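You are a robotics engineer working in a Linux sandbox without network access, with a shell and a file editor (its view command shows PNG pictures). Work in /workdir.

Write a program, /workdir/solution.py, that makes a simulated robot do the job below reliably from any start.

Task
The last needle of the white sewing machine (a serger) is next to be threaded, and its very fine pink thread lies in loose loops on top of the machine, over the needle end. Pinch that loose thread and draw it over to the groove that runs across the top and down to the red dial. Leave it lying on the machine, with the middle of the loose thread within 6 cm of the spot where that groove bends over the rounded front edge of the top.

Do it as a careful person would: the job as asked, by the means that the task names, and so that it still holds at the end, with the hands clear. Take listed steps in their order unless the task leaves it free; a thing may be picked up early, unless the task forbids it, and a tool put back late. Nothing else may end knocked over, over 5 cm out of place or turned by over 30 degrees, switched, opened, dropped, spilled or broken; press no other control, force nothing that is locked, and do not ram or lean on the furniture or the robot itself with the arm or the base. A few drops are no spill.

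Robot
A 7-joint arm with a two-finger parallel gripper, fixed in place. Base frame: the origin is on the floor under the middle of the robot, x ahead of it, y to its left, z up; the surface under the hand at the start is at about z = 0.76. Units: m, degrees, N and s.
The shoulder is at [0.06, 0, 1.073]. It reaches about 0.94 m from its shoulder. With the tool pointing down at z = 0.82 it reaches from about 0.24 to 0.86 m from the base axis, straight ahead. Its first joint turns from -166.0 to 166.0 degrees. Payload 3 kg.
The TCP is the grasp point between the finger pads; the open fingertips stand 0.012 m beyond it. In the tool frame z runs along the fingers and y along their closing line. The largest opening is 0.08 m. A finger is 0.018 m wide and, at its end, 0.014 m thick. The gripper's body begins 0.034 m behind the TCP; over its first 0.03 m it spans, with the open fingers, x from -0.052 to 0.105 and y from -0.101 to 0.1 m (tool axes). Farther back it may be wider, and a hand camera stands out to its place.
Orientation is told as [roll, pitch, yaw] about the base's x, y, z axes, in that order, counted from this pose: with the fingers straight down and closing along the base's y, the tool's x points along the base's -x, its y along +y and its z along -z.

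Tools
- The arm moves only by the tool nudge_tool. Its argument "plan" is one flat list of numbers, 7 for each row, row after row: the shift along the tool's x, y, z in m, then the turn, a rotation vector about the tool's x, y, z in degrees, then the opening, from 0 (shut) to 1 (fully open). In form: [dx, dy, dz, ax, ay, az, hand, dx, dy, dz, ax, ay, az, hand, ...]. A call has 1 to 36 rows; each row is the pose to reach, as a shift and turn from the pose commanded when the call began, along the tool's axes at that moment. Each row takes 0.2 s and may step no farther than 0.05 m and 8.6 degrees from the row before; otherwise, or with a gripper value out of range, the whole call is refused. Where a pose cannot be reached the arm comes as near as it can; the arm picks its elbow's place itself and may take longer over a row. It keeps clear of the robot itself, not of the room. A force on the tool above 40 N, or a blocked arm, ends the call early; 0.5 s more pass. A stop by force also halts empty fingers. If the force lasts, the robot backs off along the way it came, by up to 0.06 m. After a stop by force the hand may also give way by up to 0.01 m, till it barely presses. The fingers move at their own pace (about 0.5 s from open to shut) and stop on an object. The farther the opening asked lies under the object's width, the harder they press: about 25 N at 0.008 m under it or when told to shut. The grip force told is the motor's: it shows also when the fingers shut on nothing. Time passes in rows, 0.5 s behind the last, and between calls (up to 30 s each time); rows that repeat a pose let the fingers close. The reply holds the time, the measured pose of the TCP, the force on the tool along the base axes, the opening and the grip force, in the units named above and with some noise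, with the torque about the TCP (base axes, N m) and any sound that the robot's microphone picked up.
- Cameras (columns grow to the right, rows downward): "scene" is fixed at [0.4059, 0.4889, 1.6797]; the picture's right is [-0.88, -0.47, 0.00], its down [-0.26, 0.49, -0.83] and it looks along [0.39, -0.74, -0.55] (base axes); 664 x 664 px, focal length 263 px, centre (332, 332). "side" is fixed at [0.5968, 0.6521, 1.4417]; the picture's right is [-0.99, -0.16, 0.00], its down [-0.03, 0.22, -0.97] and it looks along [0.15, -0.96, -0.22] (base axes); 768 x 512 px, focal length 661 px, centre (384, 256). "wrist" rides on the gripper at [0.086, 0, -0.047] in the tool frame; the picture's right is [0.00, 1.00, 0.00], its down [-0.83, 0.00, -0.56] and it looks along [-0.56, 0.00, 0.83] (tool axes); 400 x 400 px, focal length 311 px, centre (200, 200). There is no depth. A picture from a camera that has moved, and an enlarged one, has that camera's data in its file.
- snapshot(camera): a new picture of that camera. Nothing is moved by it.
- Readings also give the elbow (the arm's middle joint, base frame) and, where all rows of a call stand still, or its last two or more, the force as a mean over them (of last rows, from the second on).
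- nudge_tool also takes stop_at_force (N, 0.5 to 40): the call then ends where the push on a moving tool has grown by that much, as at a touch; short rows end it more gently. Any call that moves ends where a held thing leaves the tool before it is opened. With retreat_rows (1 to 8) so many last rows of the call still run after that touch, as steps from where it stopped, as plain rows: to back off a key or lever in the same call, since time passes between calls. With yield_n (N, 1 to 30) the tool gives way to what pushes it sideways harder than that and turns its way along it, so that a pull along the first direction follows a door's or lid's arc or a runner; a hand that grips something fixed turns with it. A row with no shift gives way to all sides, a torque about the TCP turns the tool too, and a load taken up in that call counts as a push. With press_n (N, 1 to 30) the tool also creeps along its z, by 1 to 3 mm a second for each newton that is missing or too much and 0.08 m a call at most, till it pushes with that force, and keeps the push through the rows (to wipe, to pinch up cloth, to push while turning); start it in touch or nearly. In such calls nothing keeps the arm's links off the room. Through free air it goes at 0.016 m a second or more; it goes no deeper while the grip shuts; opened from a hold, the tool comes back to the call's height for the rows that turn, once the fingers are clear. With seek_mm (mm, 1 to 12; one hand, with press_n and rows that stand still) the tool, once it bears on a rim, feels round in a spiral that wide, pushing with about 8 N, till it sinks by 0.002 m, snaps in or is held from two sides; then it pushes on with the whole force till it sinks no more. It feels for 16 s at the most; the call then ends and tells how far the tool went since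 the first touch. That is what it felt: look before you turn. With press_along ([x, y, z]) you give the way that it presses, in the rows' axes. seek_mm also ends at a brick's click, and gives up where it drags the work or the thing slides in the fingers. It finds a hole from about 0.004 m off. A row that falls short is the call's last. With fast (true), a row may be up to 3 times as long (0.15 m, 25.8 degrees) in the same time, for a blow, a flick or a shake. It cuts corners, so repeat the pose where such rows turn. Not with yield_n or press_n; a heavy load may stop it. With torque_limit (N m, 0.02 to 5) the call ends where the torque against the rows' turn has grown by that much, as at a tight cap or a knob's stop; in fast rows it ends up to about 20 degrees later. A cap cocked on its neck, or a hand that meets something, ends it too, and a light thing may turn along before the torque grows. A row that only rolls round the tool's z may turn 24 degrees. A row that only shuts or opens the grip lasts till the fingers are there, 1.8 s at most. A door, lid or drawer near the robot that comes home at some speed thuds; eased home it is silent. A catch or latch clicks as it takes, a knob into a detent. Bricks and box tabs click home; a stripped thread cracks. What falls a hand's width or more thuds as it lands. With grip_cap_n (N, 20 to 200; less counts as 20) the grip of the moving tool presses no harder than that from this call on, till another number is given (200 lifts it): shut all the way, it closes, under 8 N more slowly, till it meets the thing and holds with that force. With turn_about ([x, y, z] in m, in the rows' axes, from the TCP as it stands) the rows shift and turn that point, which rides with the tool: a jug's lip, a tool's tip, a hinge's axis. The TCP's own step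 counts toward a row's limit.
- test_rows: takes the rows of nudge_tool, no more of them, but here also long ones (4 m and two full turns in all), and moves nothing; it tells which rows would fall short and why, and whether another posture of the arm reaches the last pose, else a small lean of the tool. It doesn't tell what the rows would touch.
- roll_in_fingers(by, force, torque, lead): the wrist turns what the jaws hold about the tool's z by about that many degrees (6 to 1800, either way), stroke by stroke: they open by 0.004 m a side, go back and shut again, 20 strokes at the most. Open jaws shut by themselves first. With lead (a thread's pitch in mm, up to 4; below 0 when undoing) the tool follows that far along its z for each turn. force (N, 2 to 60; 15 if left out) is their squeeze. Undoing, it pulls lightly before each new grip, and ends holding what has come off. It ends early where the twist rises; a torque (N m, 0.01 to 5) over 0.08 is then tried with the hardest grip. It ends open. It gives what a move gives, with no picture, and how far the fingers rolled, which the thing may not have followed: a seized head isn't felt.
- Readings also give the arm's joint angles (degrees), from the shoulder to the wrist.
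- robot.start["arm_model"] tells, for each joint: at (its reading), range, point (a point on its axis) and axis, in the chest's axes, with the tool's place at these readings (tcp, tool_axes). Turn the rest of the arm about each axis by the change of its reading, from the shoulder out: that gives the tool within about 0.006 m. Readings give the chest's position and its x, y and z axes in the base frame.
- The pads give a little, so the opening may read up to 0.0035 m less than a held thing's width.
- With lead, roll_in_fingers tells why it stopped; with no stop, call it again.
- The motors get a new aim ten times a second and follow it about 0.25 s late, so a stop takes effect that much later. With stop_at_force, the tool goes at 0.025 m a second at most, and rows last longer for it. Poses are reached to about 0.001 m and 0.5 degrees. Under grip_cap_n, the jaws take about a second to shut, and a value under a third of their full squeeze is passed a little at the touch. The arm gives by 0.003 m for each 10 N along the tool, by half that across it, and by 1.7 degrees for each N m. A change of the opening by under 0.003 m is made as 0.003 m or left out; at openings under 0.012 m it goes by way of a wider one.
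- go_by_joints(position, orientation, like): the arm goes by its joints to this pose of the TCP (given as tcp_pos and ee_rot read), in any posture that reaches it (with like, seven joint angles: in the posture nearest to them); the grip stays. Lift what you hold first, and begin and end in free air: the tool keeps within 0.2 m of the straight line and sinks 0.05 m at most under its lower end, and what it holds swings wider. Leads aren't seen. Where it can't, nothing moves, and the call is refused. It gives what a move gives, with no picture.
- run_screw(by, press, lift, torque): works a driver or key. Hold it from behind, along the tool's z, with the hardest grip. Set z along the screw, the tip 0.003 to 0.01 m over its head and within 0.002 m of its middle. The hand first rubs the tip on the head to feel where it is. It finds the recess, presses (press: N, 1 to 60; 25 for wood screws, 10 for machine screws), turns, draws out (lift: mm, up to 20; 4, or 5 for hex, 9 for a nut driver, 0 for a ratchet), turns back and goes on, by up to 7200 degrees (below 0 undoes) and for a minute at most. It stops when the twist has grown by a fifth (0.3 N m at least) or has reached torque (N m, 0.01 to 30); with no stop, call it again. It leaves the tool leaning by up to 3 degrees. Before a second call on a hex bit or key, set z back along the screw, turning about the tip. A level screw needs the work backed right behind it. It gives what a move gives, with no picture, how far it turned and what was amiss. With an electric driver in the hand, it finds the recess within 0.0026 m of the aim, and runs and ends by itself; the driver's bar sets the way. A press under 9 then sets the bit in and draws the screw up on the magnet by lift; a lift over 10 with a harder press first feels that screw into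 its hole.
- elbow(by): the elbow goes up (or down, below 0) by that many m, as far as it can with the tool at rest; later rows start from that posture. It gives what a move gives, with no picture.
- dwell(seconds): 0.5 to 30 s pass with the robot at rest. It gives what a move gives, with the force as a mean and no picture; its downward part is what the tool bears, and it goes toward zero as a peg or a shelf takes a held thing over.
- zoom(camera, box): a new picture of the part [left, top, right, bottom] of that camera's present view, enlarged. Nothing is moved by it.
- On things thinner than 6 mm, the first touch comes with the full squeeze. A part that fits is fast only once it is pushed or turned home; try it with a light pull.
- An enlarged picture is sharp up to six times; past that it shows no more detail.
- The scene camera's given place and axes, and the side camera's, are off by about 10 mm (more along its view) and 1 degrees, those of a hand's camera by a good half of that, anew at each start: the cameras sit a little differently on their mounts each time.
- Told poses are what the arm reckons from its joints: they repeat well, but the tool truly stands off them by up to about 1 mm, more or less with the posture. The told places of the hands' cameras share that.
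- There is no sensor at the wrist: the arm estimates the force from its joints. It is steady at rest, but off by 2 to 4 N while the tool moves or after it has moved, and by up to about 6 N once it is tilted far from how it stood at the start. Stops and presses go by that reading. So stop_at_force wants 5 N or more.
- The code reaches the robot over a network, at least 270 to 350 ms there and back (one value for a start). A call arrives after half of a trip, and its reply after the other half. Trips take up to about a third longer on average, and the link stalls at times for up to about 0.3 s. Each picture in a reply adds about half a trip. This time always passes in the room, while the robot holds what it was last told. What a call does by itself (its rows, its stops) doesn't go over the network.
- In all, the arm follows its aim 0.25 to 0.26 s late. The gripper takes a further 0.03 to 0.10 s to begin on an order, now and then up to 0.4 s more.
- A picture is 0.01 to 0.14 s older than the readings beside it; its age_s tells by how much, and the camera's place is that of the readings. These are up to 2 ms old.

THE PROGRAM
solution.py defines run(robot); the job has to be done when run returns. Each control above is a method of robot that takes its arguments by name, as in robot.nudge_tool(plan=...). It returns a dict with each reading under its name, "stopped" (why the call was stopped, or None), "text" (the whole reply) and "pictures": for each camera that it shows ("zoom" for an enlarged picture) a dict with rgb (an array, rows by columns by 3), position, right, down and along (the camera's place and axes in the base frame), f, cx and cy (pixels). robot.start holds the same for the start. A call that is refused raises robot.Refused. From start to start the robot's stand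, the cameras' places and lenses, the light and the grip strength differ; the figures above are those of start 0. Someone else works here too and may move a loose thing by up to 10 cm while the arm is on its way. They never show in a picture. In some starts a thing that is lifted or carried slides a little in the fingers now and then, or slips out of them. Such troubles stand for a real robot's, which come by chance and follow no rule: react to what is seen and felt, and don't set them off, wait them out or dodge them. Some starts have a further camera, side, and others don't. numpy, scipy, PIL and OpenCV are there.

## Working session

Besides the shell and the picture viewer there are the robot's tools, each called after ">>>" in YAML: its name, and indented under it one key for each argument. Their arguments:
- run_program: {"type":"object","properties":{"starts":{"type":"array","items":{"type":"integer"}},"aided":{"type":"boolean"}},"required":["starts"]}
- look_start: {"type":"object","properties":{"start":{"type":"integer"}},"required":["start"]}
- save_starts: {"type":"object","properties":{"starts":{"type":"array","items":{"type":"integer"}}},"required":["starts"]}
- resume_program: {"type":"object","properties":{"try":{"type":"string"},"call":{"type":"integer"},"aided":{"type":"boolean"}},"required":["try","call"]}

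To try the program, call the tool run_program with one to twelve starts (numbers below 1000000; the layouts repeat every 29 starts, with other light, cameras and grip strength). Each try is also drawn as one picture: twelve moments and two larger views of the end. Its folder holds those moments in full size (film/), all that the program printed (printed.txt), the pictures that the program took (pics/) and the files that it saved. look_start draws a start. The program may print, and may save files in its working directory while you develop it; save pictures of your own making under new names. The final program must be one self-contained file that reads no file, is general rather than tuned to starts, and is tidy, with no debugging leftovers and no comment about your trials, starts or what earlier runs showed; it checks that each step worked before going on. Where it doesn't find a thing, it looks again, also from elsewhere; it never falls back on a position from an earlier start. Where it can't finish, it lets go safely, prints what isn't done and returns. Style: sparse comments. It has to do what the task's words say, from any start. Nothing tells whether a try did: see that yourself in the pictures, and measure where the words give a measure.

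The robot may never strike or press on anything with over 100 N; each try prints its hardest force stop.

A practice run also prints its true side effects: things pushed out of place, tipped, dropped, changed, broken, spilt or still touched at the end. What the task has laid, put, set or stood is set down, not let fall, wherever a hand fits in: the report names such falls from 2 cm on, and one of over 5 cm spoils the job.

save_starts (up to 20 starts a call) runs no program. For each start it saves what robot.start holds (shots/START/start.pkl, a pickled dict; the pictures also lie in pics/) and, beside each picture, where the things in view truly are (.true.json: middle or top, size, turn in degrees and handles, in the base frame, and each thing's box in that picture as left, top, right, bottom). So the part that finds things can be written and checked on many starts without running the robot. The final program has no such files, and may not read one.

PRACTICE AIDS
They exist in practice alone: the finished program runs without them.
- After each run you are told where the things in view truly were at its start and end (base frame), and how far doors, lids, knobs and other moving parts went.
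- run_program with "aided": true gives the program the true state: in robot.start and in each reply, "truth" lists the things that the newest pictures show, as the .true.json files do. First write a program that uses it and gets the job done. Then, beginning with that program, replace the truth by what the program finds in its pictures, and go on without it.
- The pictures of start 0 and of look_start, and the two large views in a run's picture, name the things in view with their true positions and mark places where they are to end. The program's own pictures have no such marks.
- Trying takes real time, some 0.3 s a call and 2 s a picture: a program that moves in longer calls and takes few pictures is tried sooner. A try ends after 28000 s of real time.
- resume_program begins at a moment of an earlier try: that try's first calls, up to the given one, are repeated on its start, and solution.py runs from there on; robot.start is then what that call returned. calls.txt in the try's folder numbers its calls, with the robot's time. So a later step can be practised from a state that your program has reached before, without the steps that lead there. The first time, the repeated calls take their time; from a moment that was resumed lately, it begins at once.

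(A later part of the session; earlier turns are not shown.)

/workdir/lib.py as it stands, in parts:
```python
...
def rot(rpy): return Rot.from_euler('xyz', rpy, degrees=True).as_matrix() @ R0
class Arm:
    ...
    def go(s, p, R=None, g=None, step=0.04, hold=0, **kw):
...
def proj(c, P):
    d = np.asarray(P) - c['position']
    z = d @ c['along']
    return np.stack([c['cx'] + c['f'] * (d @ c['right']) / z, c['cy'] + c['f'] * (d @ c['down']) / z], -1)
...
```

```bash
cd /workdir; ls -R runs/004_start0; cat runs/004_start0/calls.txt | cut -c1-200; head -c 2500 runs/004_start0/printed.txt
```

```text
runs/004_start0:
calls.txt
film
film.png
out.pkl
pics
printed.txt
solution.py

runs/004_start0/film:
00_0s.png
01_0s.png
02_0s.png
03_5s.png
04_5s.png
05_5s.png
06_5s.png
07_5s.png
08_5s.png
09_10s.png
10_10s.png
11_10s.png

runs/004_start0/pics:
000_scene.json
000_scene.png
000_side.json
000_side.png
000_wrist.json
000_wrist.png
003_zoom.json
003_zoom.png
007_zoom.json
007_zoom.png
010_zoom.json
010_zoom.png
011_zoom.json
011_zoom.png
012_zoom.json
012_zoom.png
1 0.2 s test_rows
2 2.8 s nudge_tool
3 3.1 s zoom
4 3.8 s test_rows
5 5.5 s nudge_tool
6 5.8 s zoom
7 6.4 s test_rows
8 7.9 s nudge_tool
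9 8.2 s zoom
10 8.8 s zoom
11 9.4 s zoom
[{'name': 'pink thread', 'centre': [0.817, 0.005, 1.075], 'corners': [[0.838, -0.085, 1.078], [0.842, 0.075, 1.075], [0.784, 0.065, 1.075], [0.796, -0.061, 1.075]], 'top_z': 1.078}, {'name': 'serger', 'centre': [0.846, -0.102, 1.005], 'size': [0.432, 0.359, 0.489], 'yaw': -90.0, 'tilt': 0, 'foot_top_z': [0.76, 1.249]}]
every row is in reach
go [ 0.697 -0.025  1.235] -> t: 2.8 | tcp_pos: [0.6967, -0.0246, 1.2357] | ee_rot: [-0.1, 0.0, 0.0] | force: [1.7, 0.6, 1.5] | moment: [0.2, 0.02, -0.01] | opening: 0.0801 | grasp_force: 0.2 | joint angles: [-5.4, 16.2, 4.0, 72.9, -1.2, 91.0, -1.5] | elbow: [0.2271, -0.0099, 1.354] | joints allow a turn about the tool's z of: [120.0, -210.0] | chest position: [-0.0002, -0.0001, 1.073] | chest axes: [[1.0, 0.0, 0.0002], [0.0, 1.0, 0.0], [-0.0002, 0.0, 1.0]]
dict_keys(['stopped', 'text', 't', 'tcp_pos', 'ee_rot', 'force', 'moment', 'opening', 'grasp_force', 'joint angles', 'elbow', "joints allow a turn about the tool's z of", 'chest position', 'chest axes', 'truth', 'pictures']) dict_keys([])
2.00 times; it has an f, cx and cy of its own {'position': array([ 0.6103, -0.0244,  1.2824]), 'right': array([ 6.e-04,  1.e+00, -7.e-04]), 'down': array([ 8.272e-01, -1.000e-04,  5.620e-01]), 'along': array([ 0.562 , -0.0009, -0.8272]), 'f': 621.2, 'cx': 200.0, 'cy': 200.0, 'age_s': 0.047} (400, 400, 3)
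every row is in reach
go [ 0.757 -0.015  1.155] -> t: 5.5 | tcp_pos: [0.7571, -0.0147, 1.1549] | ee_rot: [0.0, 0.0, 0.0] | force: [0.1, -1.9, 0.7] | moment: [0.46, -0.11, 0.08] | opening: 0.0801 | grasp_force: 0.0 | joint angles: [-4.1, 27.6, 4.1, 67.7, -1.9, 84.8, -0.3] | elbow: [0.279, -0.01, 1.3149] | joints allow a turn about the tool's z of: [120.0, -220.0] | chest position: [0.0001, -0.0001, 1.073] | chest axes: [[1.0, 0.0, -0.0001], [0.0, 1.0, 0.0], [0.0001, 0.0, 1.0]]
dict_keys(['stopped', 'text', 't', 'tcp_pos', 'ee_rot', 'force', 'moment', 'opening', 'grasp_force', 'joint angles', 'elbow', "joints allow a turn about the tool's z of", 'chest position', 'chest axes', 'truth', 'pictures']) dict_keys([])
2.00 times; it has an f, cx and cy of its own {'position': array([ 0.6708, -0.0143,  1.2024]), 'right': array([ 9.e-04,  1.e+00, -6.e-04]), 'down': array([ 8.270e-01, -4.000e-04,  5.621e-01]), 'along': array([ 0.5621, -0.001 , -0.827 ]), 'f': 621.2, 'cx': 200.0, 'cy': 200.0, 'age_s': 0.043} (400, 400, 3)
every row is in reach
go [ 0.787 -0.015  1.155] -> t: 7.9 | tcp_pos: [0.7865, -0.0147, 1.156] | ee_rot: [-0.1, -15.2, 0.0] | 
```

View /workdir/runs/004_start0/film.png

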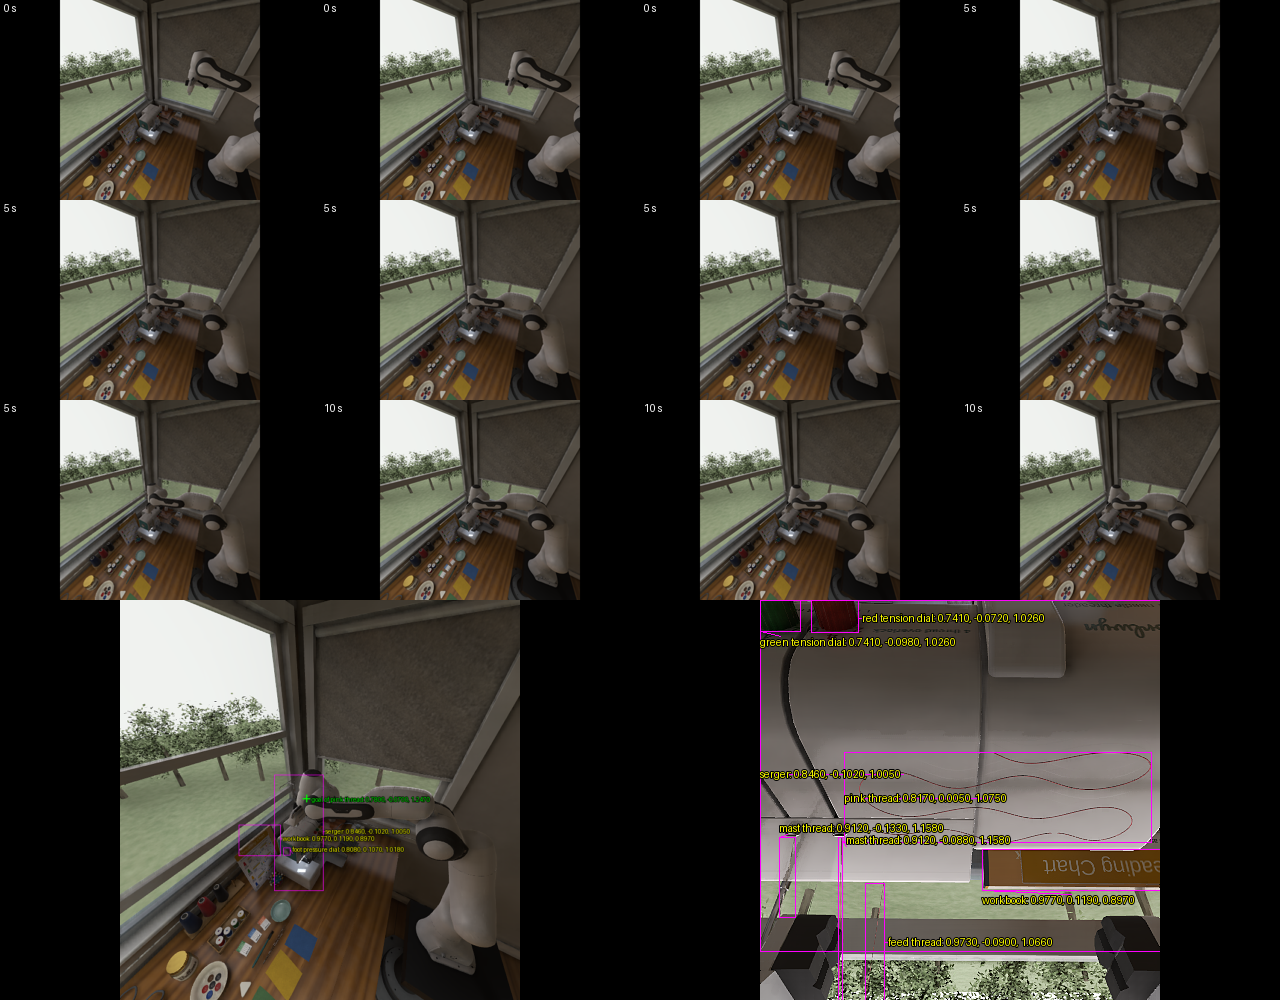

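```bash
cd /workdir; python3 - <<'E'
from PIL import Image
import numpy as np
d='runs/004_start0/pics/'
ims=[Image.open(d+f'{n}_zoom.png') for n in ['003','007','010','011','012']]
print([i.size for i in ims])
M=Image.new('RGB',(1600,1600))
for k,i in enumerate(ims[:4]): M.paste(i.resize((800,800),Image.LANCZOS),(800*(k%2),800*(k//2)))
M.save('pics/a.png')
E
```

```text
[(400, 400), (400, 400), (400, 400), (400, 400), (768, 512)]
```

View /workdir/pics/a.png

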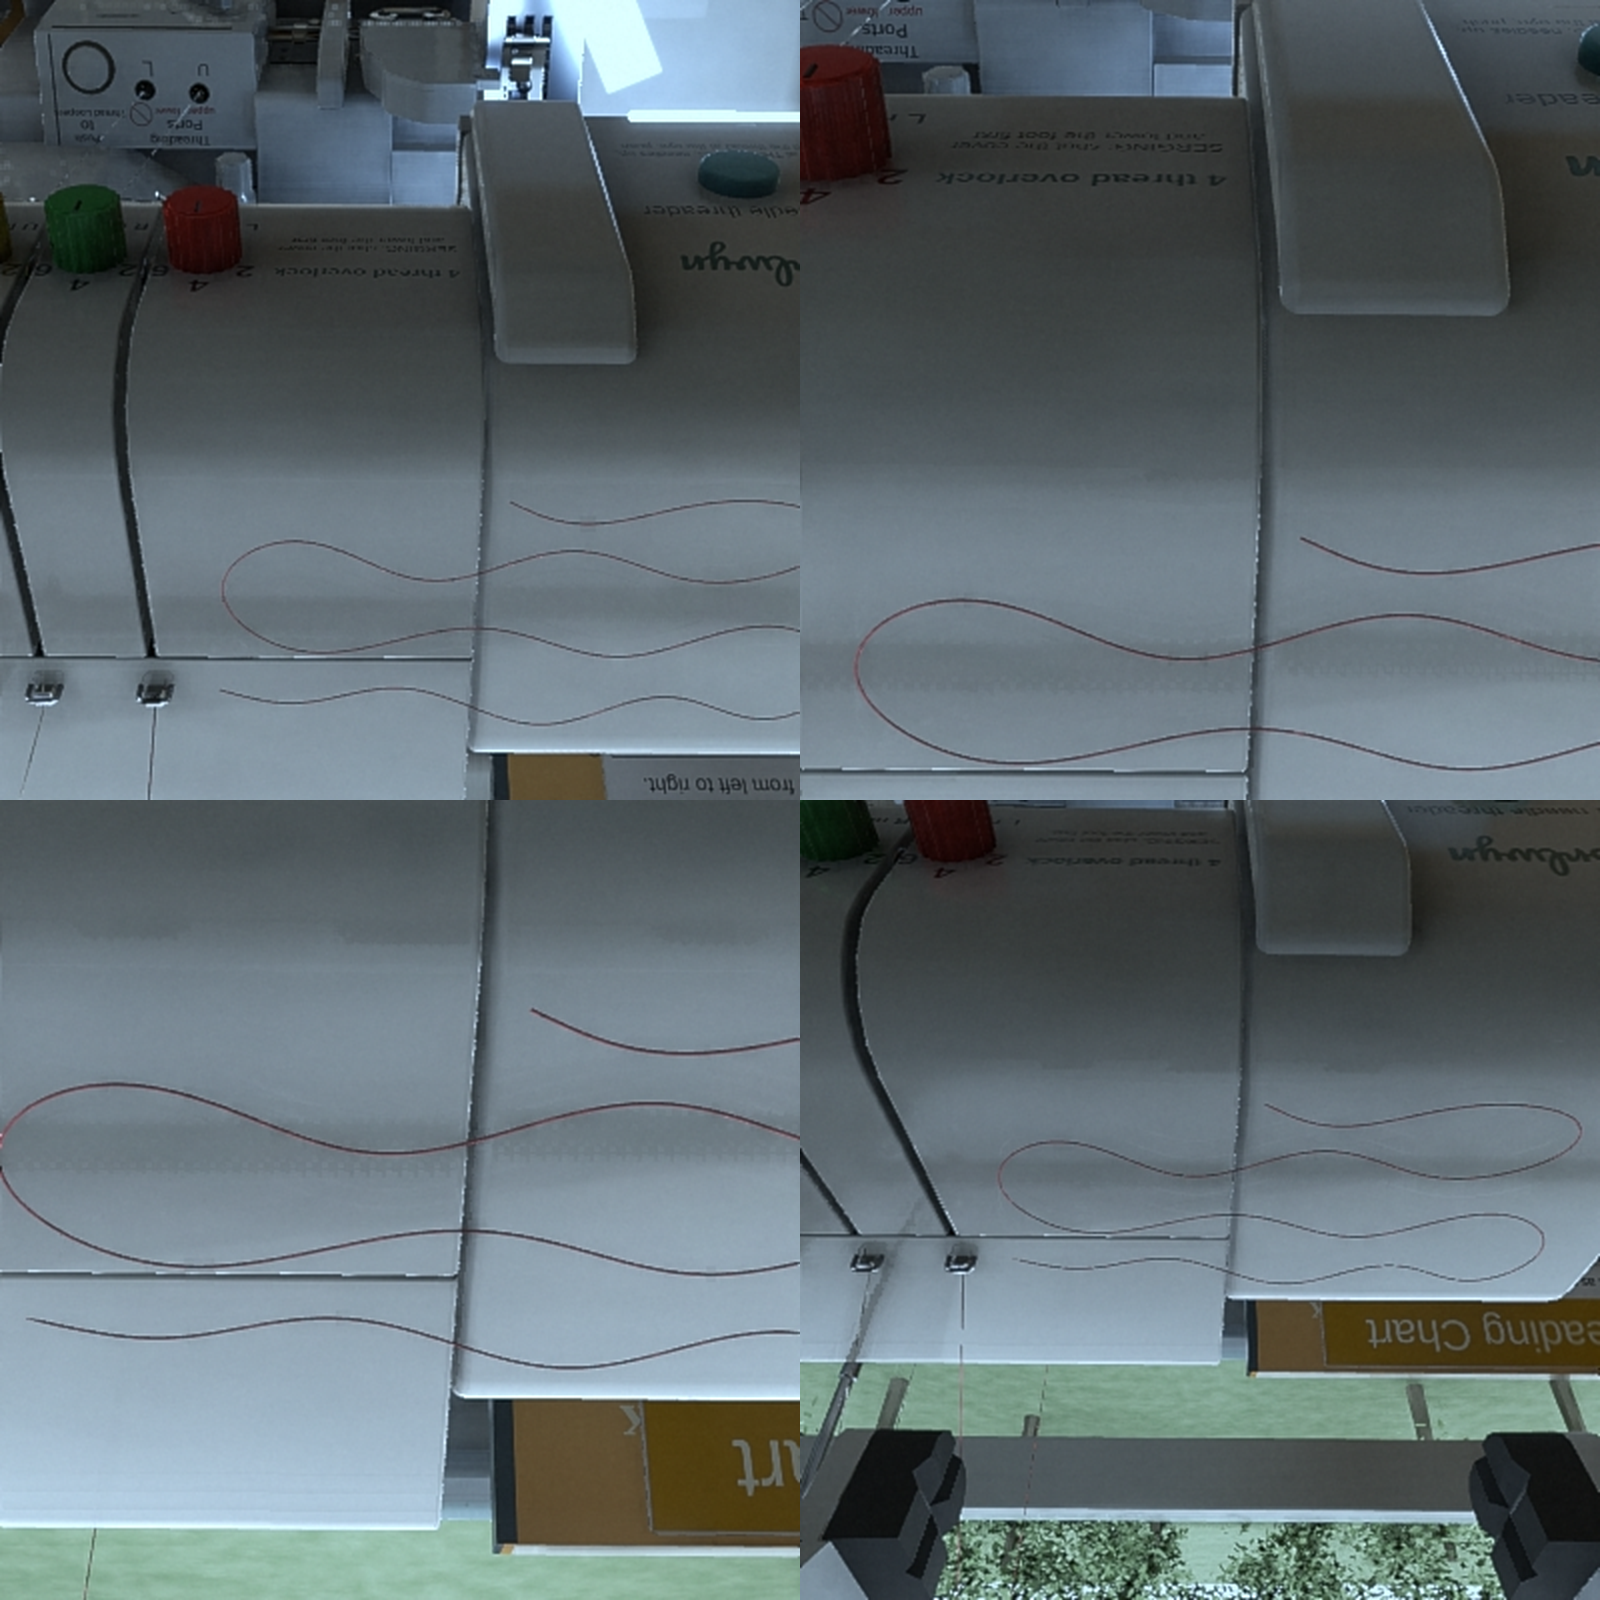

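View /workdir/runs/004_start0/pics/012_zoom.png

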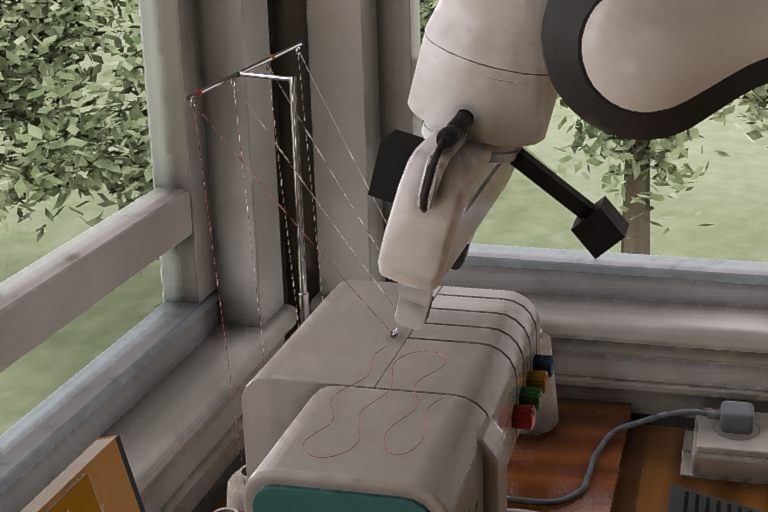

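```bash
cd /workdir; cat > rect.py <<'E'
import numpy as np, cv2, pickle, sys
from lib import *
def rectify(c, x0, x1, y0, y1, z, res=0.00025, grid=True):
    xs=np.arange(x0,x1,res); ys=np.arange(y0,y1,res)
    P=np.stack([*np.meshgrid(xs,ys,indexing='ij'),np.full((len(xs),len(ys)),z)],-1)
    uv=(proj(c,P)-0.5).astype(np.float32)
    im=cv2.remap(c['rgb'],uv[...,0],uv[...,1],cv2.INTER_CUBIC)
    if grid:
        for x in np.arange(np.ceil(x0/.02)*.02,x1,.02):
            r=int((x-x0)/res); cv2.line(im,(0,r),(12,r),(255,255,0)); cv2.putText(im,f'{x:.2f}',(14,r+4),0,.4,(255,255,0))
        for y in np.arange(np.ceil(y0/.02)*.02,y1,.02):
            r=int((y-y0)/res); cv2.line(im,(r,0),(r,12),(255,255,0)); cv2.putText(im,f'{y:.2f}',(r-14,24),0,.4,(255,255,0))
    return im
if __name__=='__main__':
    o=pickle.load(open('runs/004_start0/out.pkl','rb'))
    ims=[rectify(o[k]['pictures']['zoom'],0.74,0.90,-0.14,0.12,1.075) for k in (1,6)]
    cv2.imwrite('pics/a.png',np.vstack(ims)[...,::-1])
E
python3 rect.py
cat > e2.py <<'E'
def run(robot):
    a = Arm(robot)
    c = np.array([0.817, 0.005, 1.075])
    out = []
    def snap(cam='wrist', box=(0, 0, 400, 400)):
        r = robot.zoom(camera=cam, box=list(box)); out.append(r)
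        print('  thread', [t for t in r['truth'] if t['name'] == 'pink thread'])
    view = c + [-0.12, -0.03, 0.16]
    a.go(view)
    snap('wrist', (50, 100, 350, 400))
    R = rot([0, 0, -90])
    p = np.array([0.812, 0.035, 1.087])
    a.go(p + [-0.03, 0, 0.06], R, 0.9)
    a.go(p + [0, 0, 0.008], step=0.02)
    snap()
    a.go(p + [0, 0, -0.006], step=0.002, stop_at_force=5)
    snap()
    a.go(a.p, g=0, hold=4, press_n=4)
    a.p = np.array(a.last['tcp_pos'])
    snap()
    a.go(a.p + [0, 0, 0.012], step=0.004)
    snap()
    snap('side', (200, 330, 380, 480))
    a.go([0.80, -0.03, 1.099], rot([0, 0, -60]), step=0.01)
    snap()
    a.go([0.80, -0.10, 1.099], rot([0, 0, -20]), step=0.01)
    snap()
    snap('side', (200, 330, 380, 480))
    a.go([0.80, -0.10, 1.090], step=0.004)
    a.go(a.p, g=0.3, hold=2)
    snap()
    a.go(a.p + [-0.01, 0, 0.05], step=0.01)
    snap()
    a.go(view + [0, -0.04, 0], rot([0, 0, 0]), 1)
    snap('wrist', (50, 100, 350, 400))
    snap('side', (200, 330, 380, 480))
    pickle.dump(out, open('out.pkl', 'wb'))
E
sed -i "s/print('go', np.round(p, 4), '->', s.last\['text'\].replace('\\\\n', ' | '))/L = s.last; print('go', np.round(p, 4), L['t'], L['tcp_pos'], L['ee_rot'], 'F', L['force'], 'op', L['opening'], L['grasp_force'], L['stopped'])/" lib.py; grep -n "print" lib.py
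cat lib.py e2.py > solution.py
```

```text
21:        L = s.last; print('go', np.round(p, 4), L['t'], L['tcp_pos'], L['ee_rot'], 'F', L['force'], 'op', L['opening'], L['grasp_force'], L['stopped'])
```

View /workdir/pics/a.png

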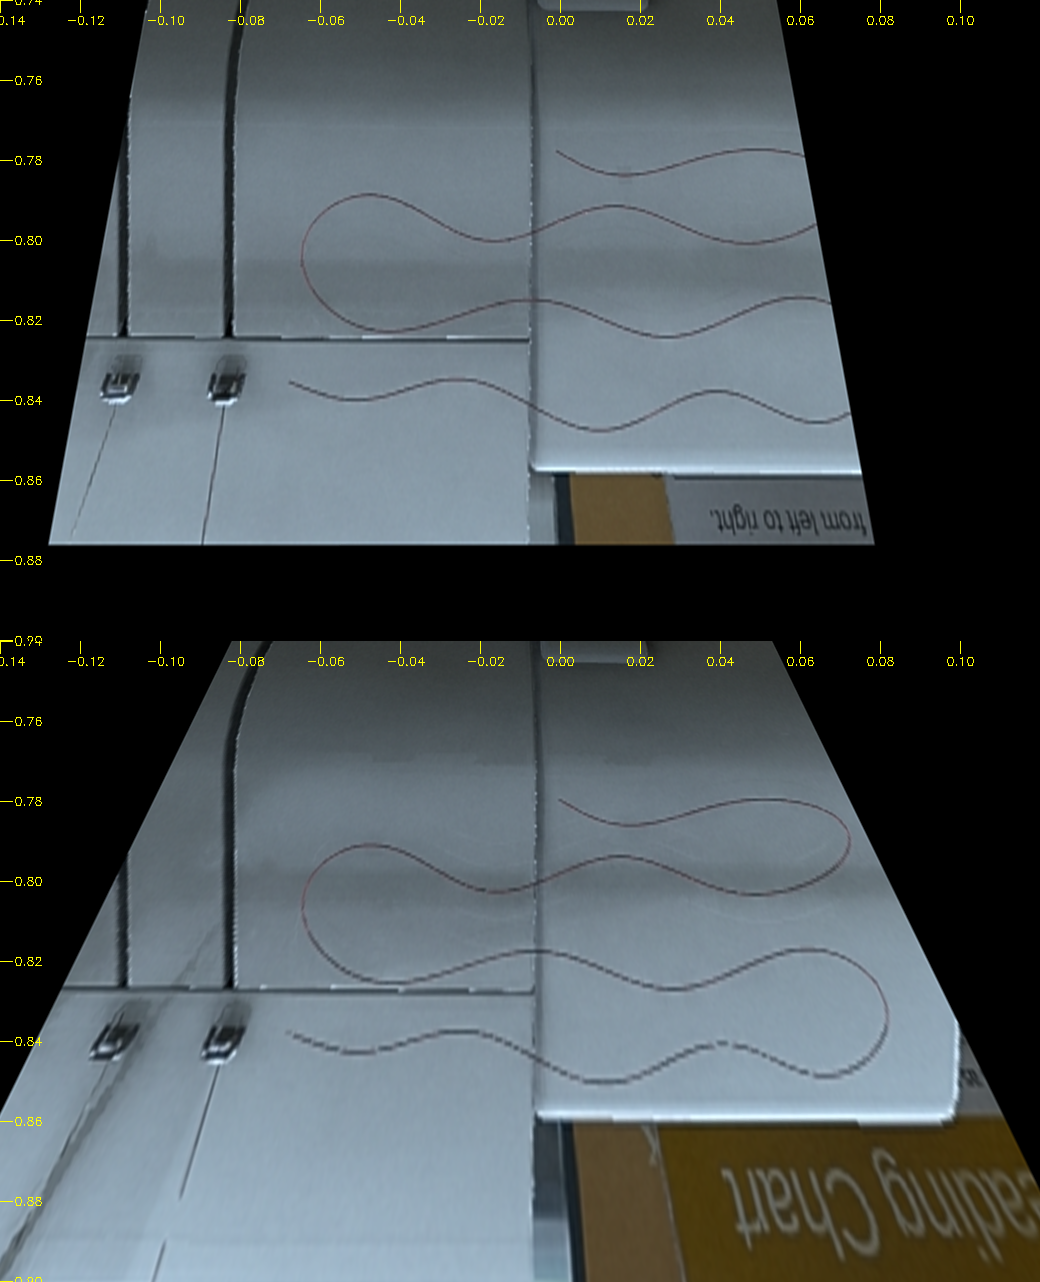

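>>> run_program:
  starts: [0]
  aided: true

```text
start 0: the program ran to its end; ended at 34 s after 25 calls; force stops 1, the hardest at 40 N; side effects: none; picture: runs/005_start0/film.png
truly, at the start (base frame, m): pink thread middle [0.817, 0.005, 1.075]; serger middle [0.846, -0.102, 1.005], turned -90.0 degrees
truly, at the end (base frame, m): pink thread middle [0.806, -0.089, 1.075]; serger middle [0.846, -0.102, 1.005], turned -90.0 degrees; red tension dial middle [0.741, -0.072, 1.026], turned to 0.0 degrees (shut -60.0, open 60.0); green tension dial middle [0.741, -0.098, 1.026], turned to 0.0 degrees (shut -60.0, open 60.0); yellow tension dial middle [0.741, -0.125, 1.026], turned to 0.0 degrees (shut -60.0, open 60.0); mast thread middle [0.912, -0.088, 1.158]; blue tension dial middle [0.741, -0.151, 1.026], turned to 0.0 degrees (shut -60.0, open 60.0); mast thread middle [0.912, -0.133, 1.158]; mast thread middle [0.912, -0.179, 1.158]; mast thread middle [0.912, -0.225, 1.158]; needle air button middle [0.746, 0.06, 0.983], slid to -0.0 (shut 0.0, open 0.003); foot pressure dial middle [0.808, 0.107, 1.018], turned to 0.0 degrees (shut -60.0, open 60.0); feed thread middle [0.973, -0.09, 1.066]; feed thread middle [0.976, -0.155, 1.066]; feed thread middle [0.973, -0.22, 1.066]; foot lever middle [0.812, -0.22, 0.932], turned to -0.6 degrees (shut -8.0, open 36.0)
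truly, parts that move: red tension dial turns from -60 (shut) to 60 (open) degrees: -0 at the start, -0 to -0 on the way, 0 at the end; green tension dial turns from -60 (shut) to 60 (open) degrees: -0 at the start, -0 to -0 on the way, 0 at the end; yellow tension dial turns from -60 (shut) to 60 (open) degrees: -0 at the start, -0 to -0 on the way, 0 at the end; blue tension dial turns from -60 (shut) to 60 (open) degrees: -0 at the start, -0 to -0 on the way, 0 at the end; needle air button slides from 0 (shut) to 3 (open) mm: -0 at the start, -0 to -0 on the way, -0 at the end; foot pressure dial turns from -60 (shut) to 60 (open) degrees: -0 at the start, -0 to -0 on the way, 0 at the end; stitch width dial turns from -60 (shut) to 60 (open) degrees: 0 at the start, 0 to 0 on the way, -0 at the end; presser foot slides from -1 (shut) to 5 (open) mm: -0 at the start, -0.1 to -0 on the way, -0.1 at the end
817, 0.006, 1.078], 'corners': [[0.838, -0.085, 1.078], [0.832, 0.072, 1.075], [0.795, 0.053, 1.076], [0.8, -0.057, 1.075]], 'top_z': 1.087}]
  thread [{'name': 'pink thread', 'centre': [0.817, 0.007, 1.078], 'corners': [[0.838, -0.085, 1.078], [0.832, 0.072, 1.075], [0.796, 0.057, 1.075], [0.8, -0.057, 1.075]], 'top_z': 1.087}]
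go [ 0.8   -0.03   1.099] 20.2 [0.8006, -0.0297, 1.0969] [0.0, 0.1, -60.0] F [1.0, -0.5, 0.9] op 0.0 21.2 None
  thread [{'name': 'pink thread', 'centre': [0.814, -0.035, 1.078], 'corners': [[0.838, -0.085, 1.078], [0.807, 0.011, 1.075], [0.781, -0.006, 1.075], [0.797, -0.066, 1.075]], 'top_z': 1.087}]
go [ 0.8   -0.1    1.099] 23.5 [0.801, -0.0884, 1.0983] [-0.2, -0.3, -21.5] F [0.6, -1.6, -0.3] op 0.0 21.2 stopped in row 8: the force on the tool passed its limit at 40 N (the readings are from after the stop); the commanded pose is now the measured one
  thread [{'name': 'pink thread', 'centre': [0.808, -0.078, 1.078], 'corners': [[0.838, -0.085, 1.078], [0.84, -0.053, 1.075], [0.782, -0.052, 1.075], [0.776, -0.088, 1.075]], 'top_z': 1.087}]
  thread [{'name': 'pink thread', 'centre': [0.808, -0.078, 1.078], 'corners': [[0.838, -0.085, 1.078], [0.84, -0.053, 1.075], [0.782, -0.052, 1.075], [0.776, -0.088, 1.075]], 'top_z': 1.087}]
go [ 0.8  -0.1   1.09] 26.3 [0.7999, -0.0996, 1.0898] [-0.1, -0.3, -21.5] F [0.1, 0.5, -0.5] op 0.0 21.2 None
go [ 0.8  -0.1   1.09] 28.0 [0.7998, -0.0997, 1.0899] [-0.1, -0.3, -21.5] F [-0.1, 0.3, -0.5] op 0.0241 0.1 None
  thread [{'name': 'pink thread', 'centre': [0.806, -0.089, 1.075], 'corners': [[0.844, -0.053, 1.075], [0.774, -0.063, 1.075], [0.77, -0.094, 1.074], [0.817, -0.116, 1.075]], 'top_z': 1.078}]
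go [ 0.79 -0.1   1.14] 30.7 [0.7893, -0.0991, 1.1395] [-0.1, -0.3, -21.5] F [0.9, -2.0, -2.1] op 0.0241 0.1 None
  thread [{'name': 'pink thread', 'centre': [0.806, -0.089, 1.075], 'corners': [[0.844, -0.053, 1.075], [0.774, -0.063, 1.075], [0.77, -0.094, 1.074], [0.817, -0.116, 1.075]], 'top_z': 1.078}]
go [ 0.697 -0.065  1.235] 33.2 [0.6974, -0.0619, 1.2341] [-0.3, 0.0, -1.4] F [-0.1, -0.9, -0.3] op 0.0801 0.2 None
  thread [{'name': 'pink thread', 'centre': [0.806, -0.089, 1.075], 'corners': [[0.844, -0.053, 1.075], [0.774, -0.063, 1.075], [0.77, -0.094, 1.074], [0.817, -0.116, 1.075]], 'top_z': 1.078}]
  thread [{'name': 'pink thread', 'centre': [0.806, -0.089, 1.075], 'corners': [[0.844, -0.053, 1.075], [0.774, -0.063, 1.075], [0.77, -0.094, 1.074], [0.817, -0.116, 1.075]], 'top_z': 1.078}]
```

```bash
cd /workdir; cat runs/005_start0/printed.txt | cut -c1-260 | head -20; cat > mont.py <<'E'
import sys,glob
from PIL import Image, ImageDraw
d=sys.argv[1]; cols=int(sys.argv[2]) if len(sys.argv)>2 else 4; S=int(sys.argv[3]) if len(sys.argv)>3 else 480
fs=[f for f in sorted(glob.glob(d+'/pics/*.png')) if '000_' not in f]
if len(sys.argv)>4: fs=fs[int(sys.argv[4]):int(sys.argv[5])]
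M=Image.new('RGB',(cols*S,S*((len(fs)+cols-1)//cols)))
for k,f in enumerate(fs):
    i=Image.open(f).convert('RGB'); s=S/max(i.size); i=i.resize((int(i.width*s),int(i.height*s)),Image.LANCZOS)
    ImageDraw.Draw(i).text((2,2),f.split('/')[-1],fill='yellow'); M.paste(i,(S*(k%cols),S*(k//cols)))
M.save('pics/a.png')
E
python3 mont.py runs/005_start0
```

```text
go [ 0.697 -0.025  1.235] 2.3 [0.6968, -0.025, 1.2358] [-0.1, 0.1, 0.0] F [1.0, 0.5, 0.6] op 0.0801 0.2 None
  thread [{'name': 'pink thread', 'centre': [0.817, 0.005, 1.075], 'corners': [[0.838, -0.085, 1.078], [0.842, 0.075, 1.075], [0.784, 0.065, 1.075], [0.796, -0.061, 1.075]], 'top_z': 1.078}]
go [0.782 0.035 1.147] 6.5 [0.7819, 0.0354, 1.1471] [0.0, 0.0, -90.0] F [0.1, -1.7, 1.2] op 0.0721 0.1 None
go [0.812 0.035 1.095] 8.2 [0.8126, 0.0354, 1.095] [-0.1, 0.0, -89.9] F [1.5, -1.2, 0.9] op 0.0721 0.2 None
  thread [{'name': 'pink thread', 'centre': [0.817, 0.005, 1.075], 'corners': [[0.838, -0.085, 1.078], [0.842, 0.075, 1.075], [0.784, 0.065, 1.075], [0.796, -0.061, 1.075]], 'top_z': 1.078}]
go [0.812 0.035 1.081] 11.2 [0.812, 0.035, 1.0868] [0.0, 0.0, -89.9] F [0.7, -2.4, 2.3] op 0.0721 0.2 stopped in row 8: the force on the tool changed by as much as was asked; the commanded pose now lies on the row's line, as far along as the tool got
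  thread [{'name': 'pink thread', 'centre': [0.817, 0.005, 1.075], 'corners': [[0.838, -0.085, 1.078], [0.842, 0.075, 1.075], [0.784, 0.065, 1.075], [0.796, -0.061, 1.075]], 'top_z': 1.078}]
go [0.812  0.035  1.0868] 14.4 [0.8119, 0.0349, 1.0868] [0.0, 0.0, -89.9] F [0.8, -2.4, 4.2] op 0.0 21.0 None
  thread [{'name': 'pink thread', 'centre': [0.818, 0.007, 1.075], 'corners': [[0.838, -0.085, 1.078], [0.833, 0.074, 1.075], [0.8, 0.066, 1.075], [0.8, -0.057, 1.075]], 'top_z': 1.078}]
go [0.8119 0.0349 1.0988] 16.7 [0.8116, 0.0351, 1.0972] [0.0, 0.0, -89.9] F [-0.5, -1.7, -0.6] op 0.0 21.5 None
  thread [{'name': 'pink thread', 'centre': [0.817, 0.006, 1.078], 'corners': [[0.838, -0.085, 1.078], [0.832, 0.072, 1.075], [0.795, 0.053, 1.076], [0.8, -0.057, 1.075]], 'top_z': 1.087}]
  thread [{'name': 'pink thread', 'centre': [0.817, 0.007, 1.078], 'corners': [[0.838, -0.085, 1.078], [0.832, 0.072, 1.075], [0.796, 0.057, 1.075], [0.8, -0.057, 1.075]], 'top_z': 1.087}]
go [ 0.8   -0.03   1.099] 20.2 [0.8006, -0.0297, 1.0969] [0.0, 0.1, -60.0] F [1.0, -0.5, 0.9] op 0.0 21.2 None
  thread [{'name': 'pink thread', 'centre': [0.814, -0.035, 1.078], 'corners': [[0.838, -0.085, 1.078], [0.807, 0.011, 1.075], [0.781, -0.006, 1.075], [0.797, -0.066, 1.075]], 'top_z': 1.087}]
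go [ 0.8   -0.1    1.099] 23.5 [0.801, -0.0884, 1.0983] [-0.2, -0.3, -21.5] F [0.6, -1.6, -0.3] op 0.0 21.2 stopped in row 8: the force on the tool passed its limit at 40 N (the readings are from after the stop); the commanded pose is now the measured one
  thread [{'name': 'pink thread', 'centre': [0.808, -0.078, 1.078], 'corners': [[0.838, -0.085, 1.078], [0.84, -0.053, 1.075], [0.782, -0.052, 1.075], [0.776, -0.088, 1.075]], 'top_z': 1.087}]
  thread [{'name': 'pink thread', 'centre': [0.808, -0.078, 1.078], 'corners': [[0.838, -0.085, 1.078], [0.84, -0.053, 1.075], [0.782, -0.052, 1.075], [0.776, -0.088, 1.075]], 'top_z': 1.087}]
go [ 0.8  -0.1   1.09] 26.3 [0.7999, -0.0996, 1.0898] [-0.1, -0.3, -21.5] F [0.1, 0.5, -0.5] op 0.0 21.2 None
go [ 0.8  -0.1   1.09] 28.0 [0.7998, -0.0997, 1.0899] [-0.1, -0.3, -21.5] F [-0.1, 0.3, -0.5] op 0.0241 0.1 None
  thread [{'name': 'pink thread', 'centre': [0.806, -0.089, 1.075], 'corners': [[0.844, -0.053, 1.075], [0.774, -0.063, 1.075], [0.77, -0.094, 1.074], [0.817, -0.116, 1.075]], 'top_z': 1.078}]
```

View /workdir/pics/a.png

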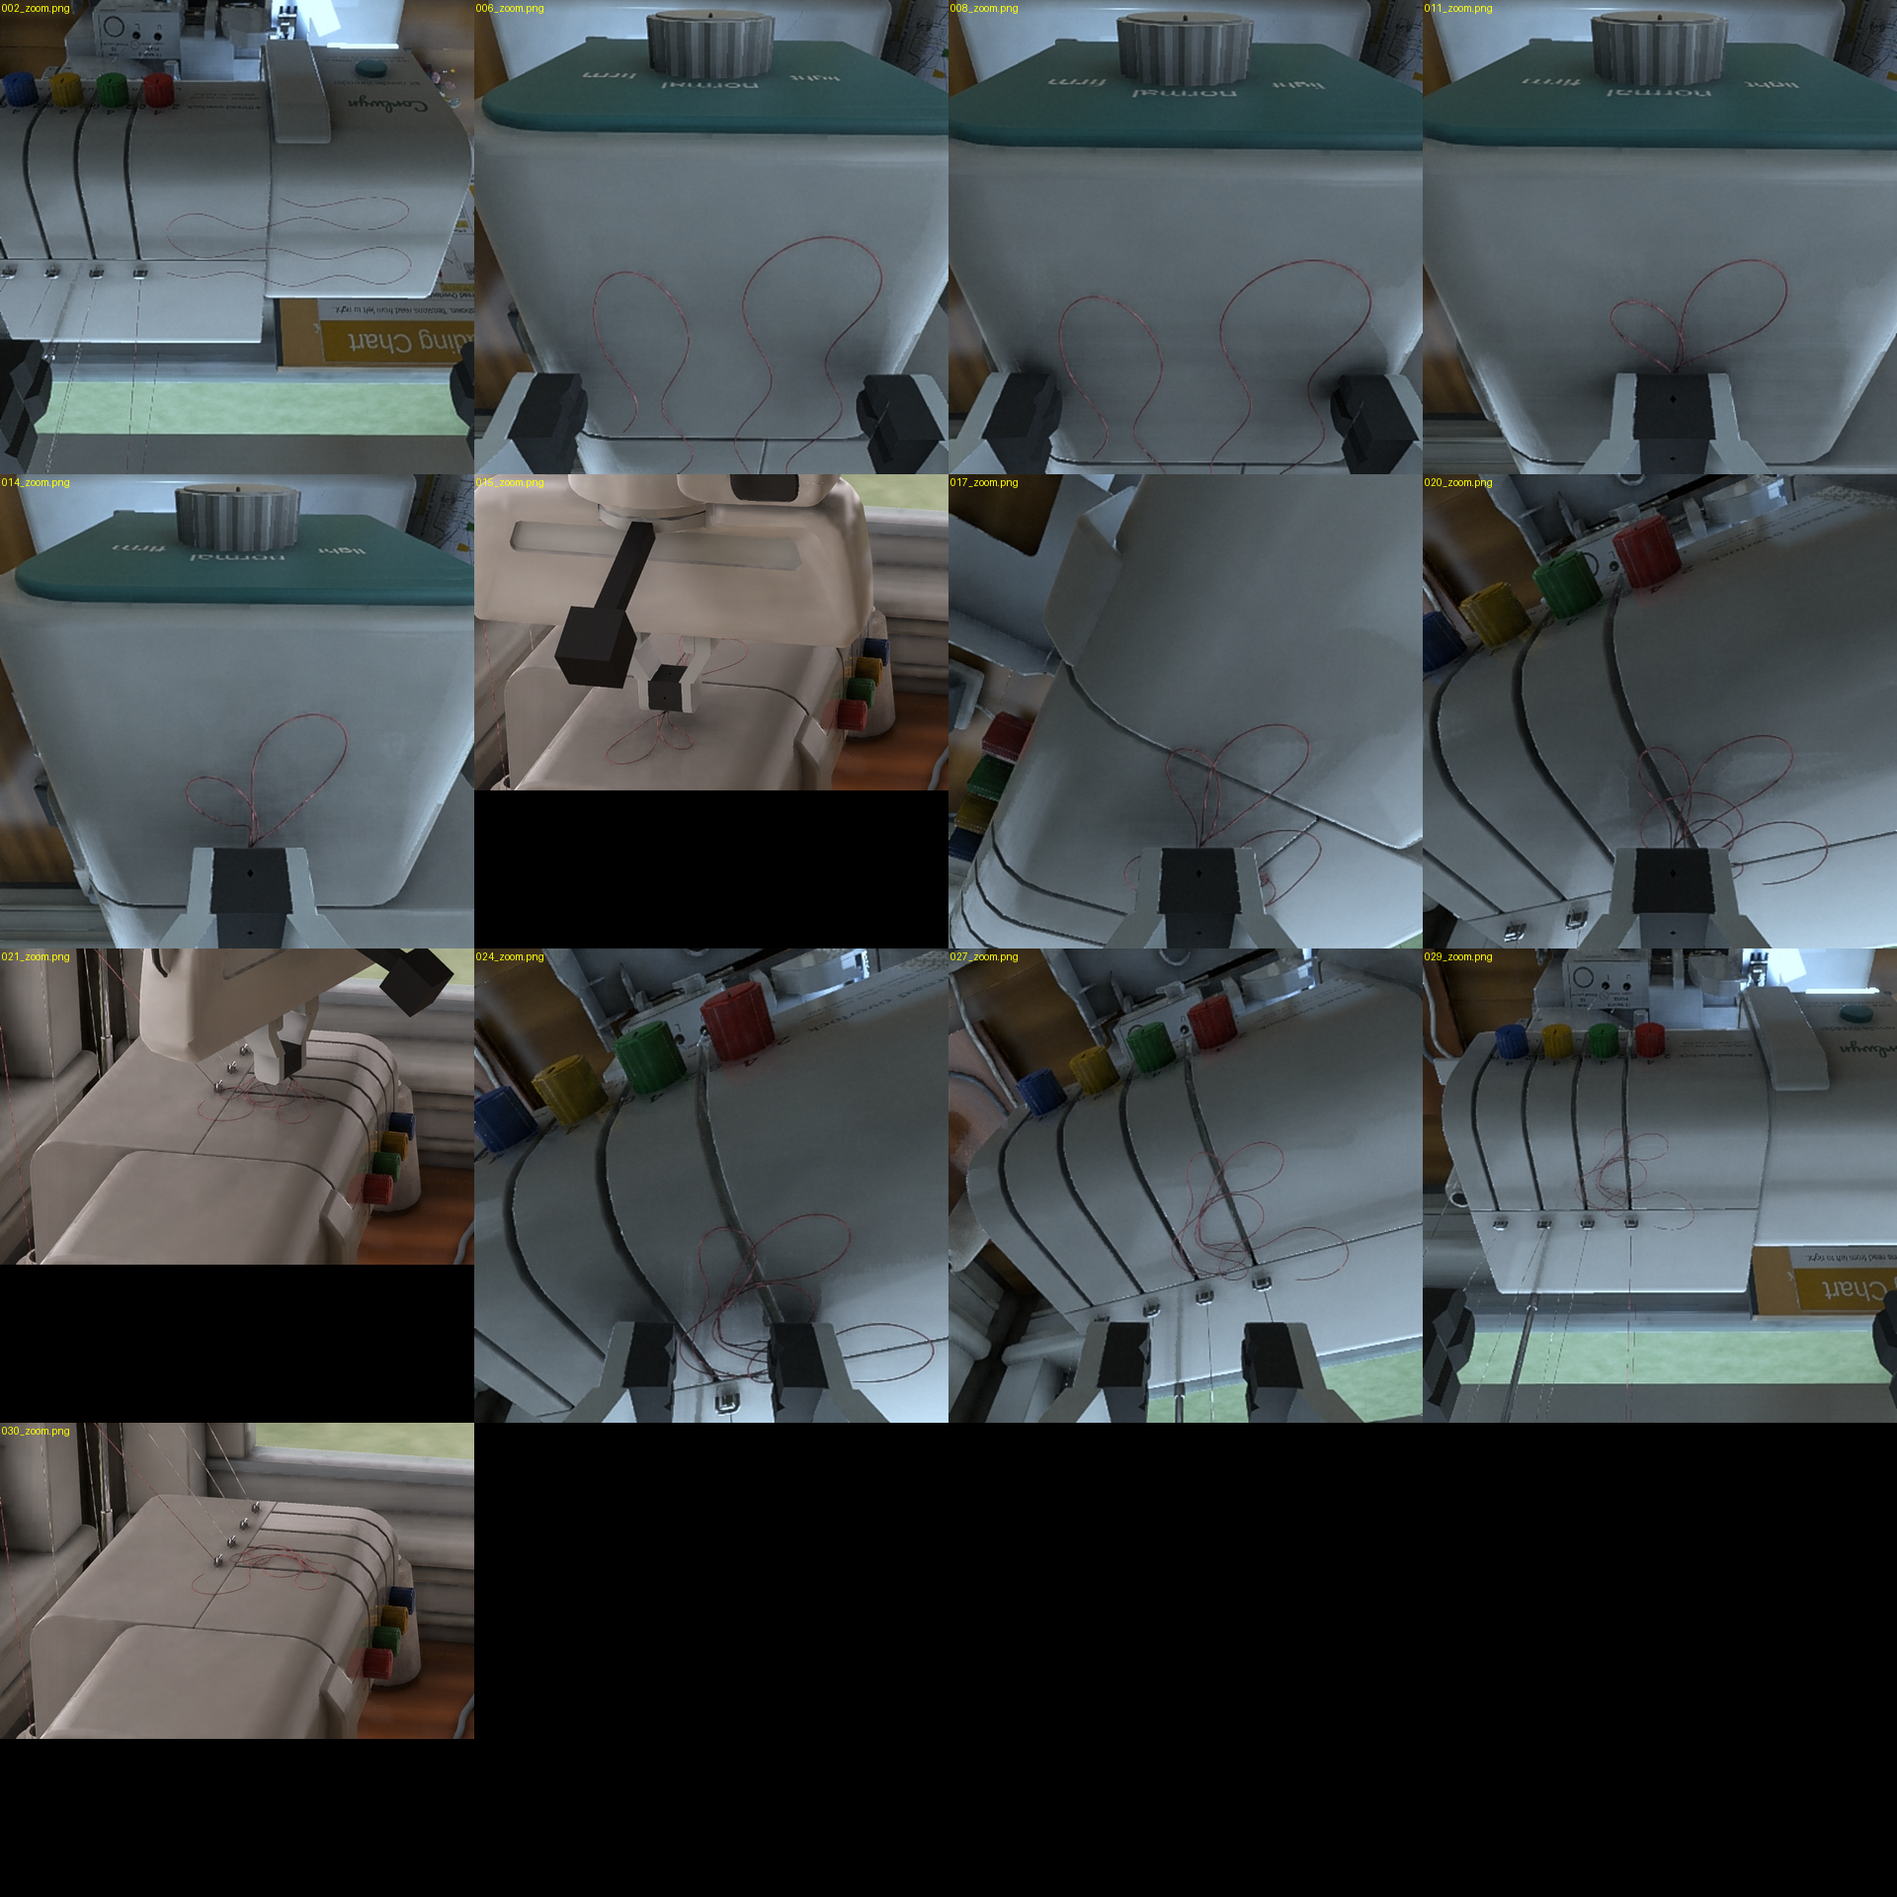

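```bash
cd /workdir; cat runs/005_start0/calls.txt | tr '\n' ';'; cat > e3.py <<'E'
def run(robot):
    a = Arm(robot); a.g = 0
    for k in range(1, 9):
        r = a.go([0.80, -0.03 - 0.07 * k / 8, 1.099], rot([0, 0, -60 + 5 * k]), step=0.01, hold=2)
        print(r['moment'], r['joint angles'], r['text'][:100] if r['stopped'] else '')
        if k > 4:
            robot.zoom(camera='side', box=[150, 200, 420, 480])
E
cat lib.py e3.py > solution.py
```

```text
1 2.3 s nudge_tool;2 2.7 s zoom;3 6.5 s nudge_tool;4 8.2 s nudge_tool;5 8.6 s zoom;6 11.2 s nudge_tool;7 11.6 s zoom;8 14.4 s nudge_tool;9 14.8 s zoom;10 16.7 s nudge_tool;11 17.1 s zoom;12 17.6 s zoom;13 20.2 s nudge_tool;14 20.6 s zoom;15 23.5 s nudge_tool;16 23.9 s zoom;17 24.5 s zoom;18 26.3 s nudge_tool;19 28.0 s nudge_tool;20 28.4 s zoom;21 30.7 s nudge_tool;22 31.2 s zoom;23 33.2 s nudge_tool;24 33.6 s zoom;25 34.1 s zoom;
```

>>> resume_program:
  try: "runs/005_start0"
  call: 13
  aided: true

```text
start 0: the program ran to its end; ended at 35 s after 12 calls; force stops 1, the hardest at 40 N; side effects: left thread is still touched; picture: runs/006_start0/film.png
truly, at the start (base frame, m): pink thread middle [0.817, 0.005, 1.075]; serger middle [0.846, -0.102, 1.005], turned -90.0 degrees
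truly, at the end (base frame, m): pink thread middle [0.805, -0.09, 1.079]; serger middle [0.846, -0.102, 1.005], turned -90.0 degrees; green tension dial middle [0.741, -0.098, 1.026], turned to 0.0 degrees (shut -60.0, open 60.0); red tension dial middle [0.741, -0.072, 1.026], turned to 0.0 degrees (shut -60.0, open 60.0); yellow tension dial middle [0.741, -0.125, 1.026], turned to 0.0 degrees (shut -60.0, open 60.0); blue tension dial middle [0.741, -0.151, 1.026], turned to 0.0 degrees (shut -60.0, open 60.0); mast thread middle [0.912, -0.088, 1.158]; mast thread middle [0.912, -0.133, 1.158]; mast thread middle [0.912, -0.179, 1.158]; feed thread middle [0.973, -0.09, 1.066]; mast thread middle [0.912, -0.225, 1.158]; feed thread middle [0.976, -0.155, 1.066]; feed thread middle [0.973, -0.22, 1.066]; foot pressure dial middle [0.808, 0.107, 1.018], turned to 0.0 degrees (shut -60.0, open 60.0); presser foot middle [0.789, 0.014, 0.887], slid to -0.0001 (shut -0.001, open 0.005); feed thread middle [0.976, -0.284, 1.066]
truly, parts that move: red tension dial turns from -60 (shut) to 60 (open) degrees: -0 at the start, -0 to -0 on the way, 0 at the end; green tension dial turns from -60 (shut) to 60 (open) degrees: -0 at the start, -0 to -0 on the way, 0 at the end; yellow tension dial turns from -60 (shut) to 60 (open) degrees: -0 at the start, -0 to -0 on the way, 0 at the end; blue tension dial turns from -60 (shut) to 60 (open) degrees: -0 at the start, -0 to -0 on the way, 0 at the end; needle air button slides from 0 (shut) to 3 (open) mm: -0 at the start, -0 to -0 on the way, -0 at the end; foot pressure dial turns from -60 (shut) to 60 (open) degrees: -0 at the start, -0 to -0 on the way, 0 at the end; stitch width dial turns from -60 (shut) to 60 (open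) degrees: 0 at the start, 0 to 0 on the way, -0 at the end; presser foot slides from -1 (shut) to 5 (open) mm: -0 at the start, -0.1 to -0 on the way, -0.1 at the end
go [ 0.8    -0.0388  1.099 ] 21.7 [0.7998, -0.0389, 1.0995] [0.0, 0.1, -55.1] F [1.0, -0.1, -0.3] op 0.0 20.8 None
[0.16, -0.07, 0.12] [-2.1, 38.7, -1.5, 57.8, 1.0, 83.5, 51.7] 
go [ 0.8    -0.0475  1.099 ] 23.2 [0.7999, -0.0471, 1.099] [0.0, 0.1, -50.2] F [0.9, -0.5, 0.9] op 0.0 21.2 None
[0.19, 0.0, 0.21] [-3.1, 38.9, -1.0, 57.5, 0.7, 83.7, 46.3] 
go [ 0.8    -0.0562  1.099 ] 24.7 [0.7998, -0.0569, 1.0992] [0.0, 0.1, -45.0] F [0.1, 0.4, -0.6] op 0.0 21.3 None
[0.03, -0.08, 0.06] [-4.2, 39.2, -0.4, 57.1, 0.2, 83.9, 40.5] 
go [ 0.8   -0.065  1.099] 26.2 [0.7999, -0.0648, 1.0992] [-0.1, 0.0, -40.0] F [-0.9, 0.5, 0.3] op 0.0 21.1 None
[0.13, -0.15, 0.09] [-5.1, 39.4, 0.2, 56.7, -0.2, 84.0, 35.0] 
go [ 0.8    -0.0738  1.099 ] 27.7 [0.8, -0.0742, 1.0996] [0.0, -0.1, -35.1] F [1.1, -0.8, -0.1] op 0.0 20.9 None
[0.25, 0.09, 0.08] [-6.1, 39.7, 0.7, 56.1, -0.5, 84.2, 29.5] 
go [ 0.8    -0.0825  1.099 ] 29.8 [0.8, -0.0823, 1.0995] [-0.1, 0.0, -30.1] F [-0.7, -1.4, 0.9] op 0.0 20.6 None
[0.22, -0.17, 0.04] [-7.0, 40.0, 1.3, 55.6, -0.9, 84.4, 24.1] 
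go [ 0.8    -0.0912  1.099 ] 31.9 [0.8, -0.0916, 1.0996] [-0.1, 0.0, -25.1] F [1.1, -1.8, 0.1] op 0.0 21.5 None
[0.23, -0.03, 0.05] [-8.1, 40.4, 1.8, 54.9, -1.3, 84.7, 18.6] 
go [ 0.8   -0.1    1.099] 33.8 [0.7989, -0.0983, 1.1003] [0.2, 0.0, -20.5] F [0.2, -0.8, -1.1] op 0.0 21.2 stopped in row 3: the force on the tool passed its limit at 40 N (the readings are from after the stop); the commanded pose is now the measured one
[0.31, -0.1, -0.03] [-9.0, 40.4, 2.5, 54.9, -1.4, 84.7, 13.5] t: 33.8
tcp_pos: [0.7989, -0.0983, 1.1003]
ee_rot: [0.2, 0.0, -20.5]
force: [0.2, -0.8, -1.1]
mean f
```

```bash
cd /workdir; python3 mont.py runs/006_start0 2 768; ls runs/006_start0/pics
```

```text
024_zoom.json
024_zoom.png
027_zoom.json
027_zoom.png
029_zoom.json
029_zoom.png
031_zoom.json
031_zoom.png
```

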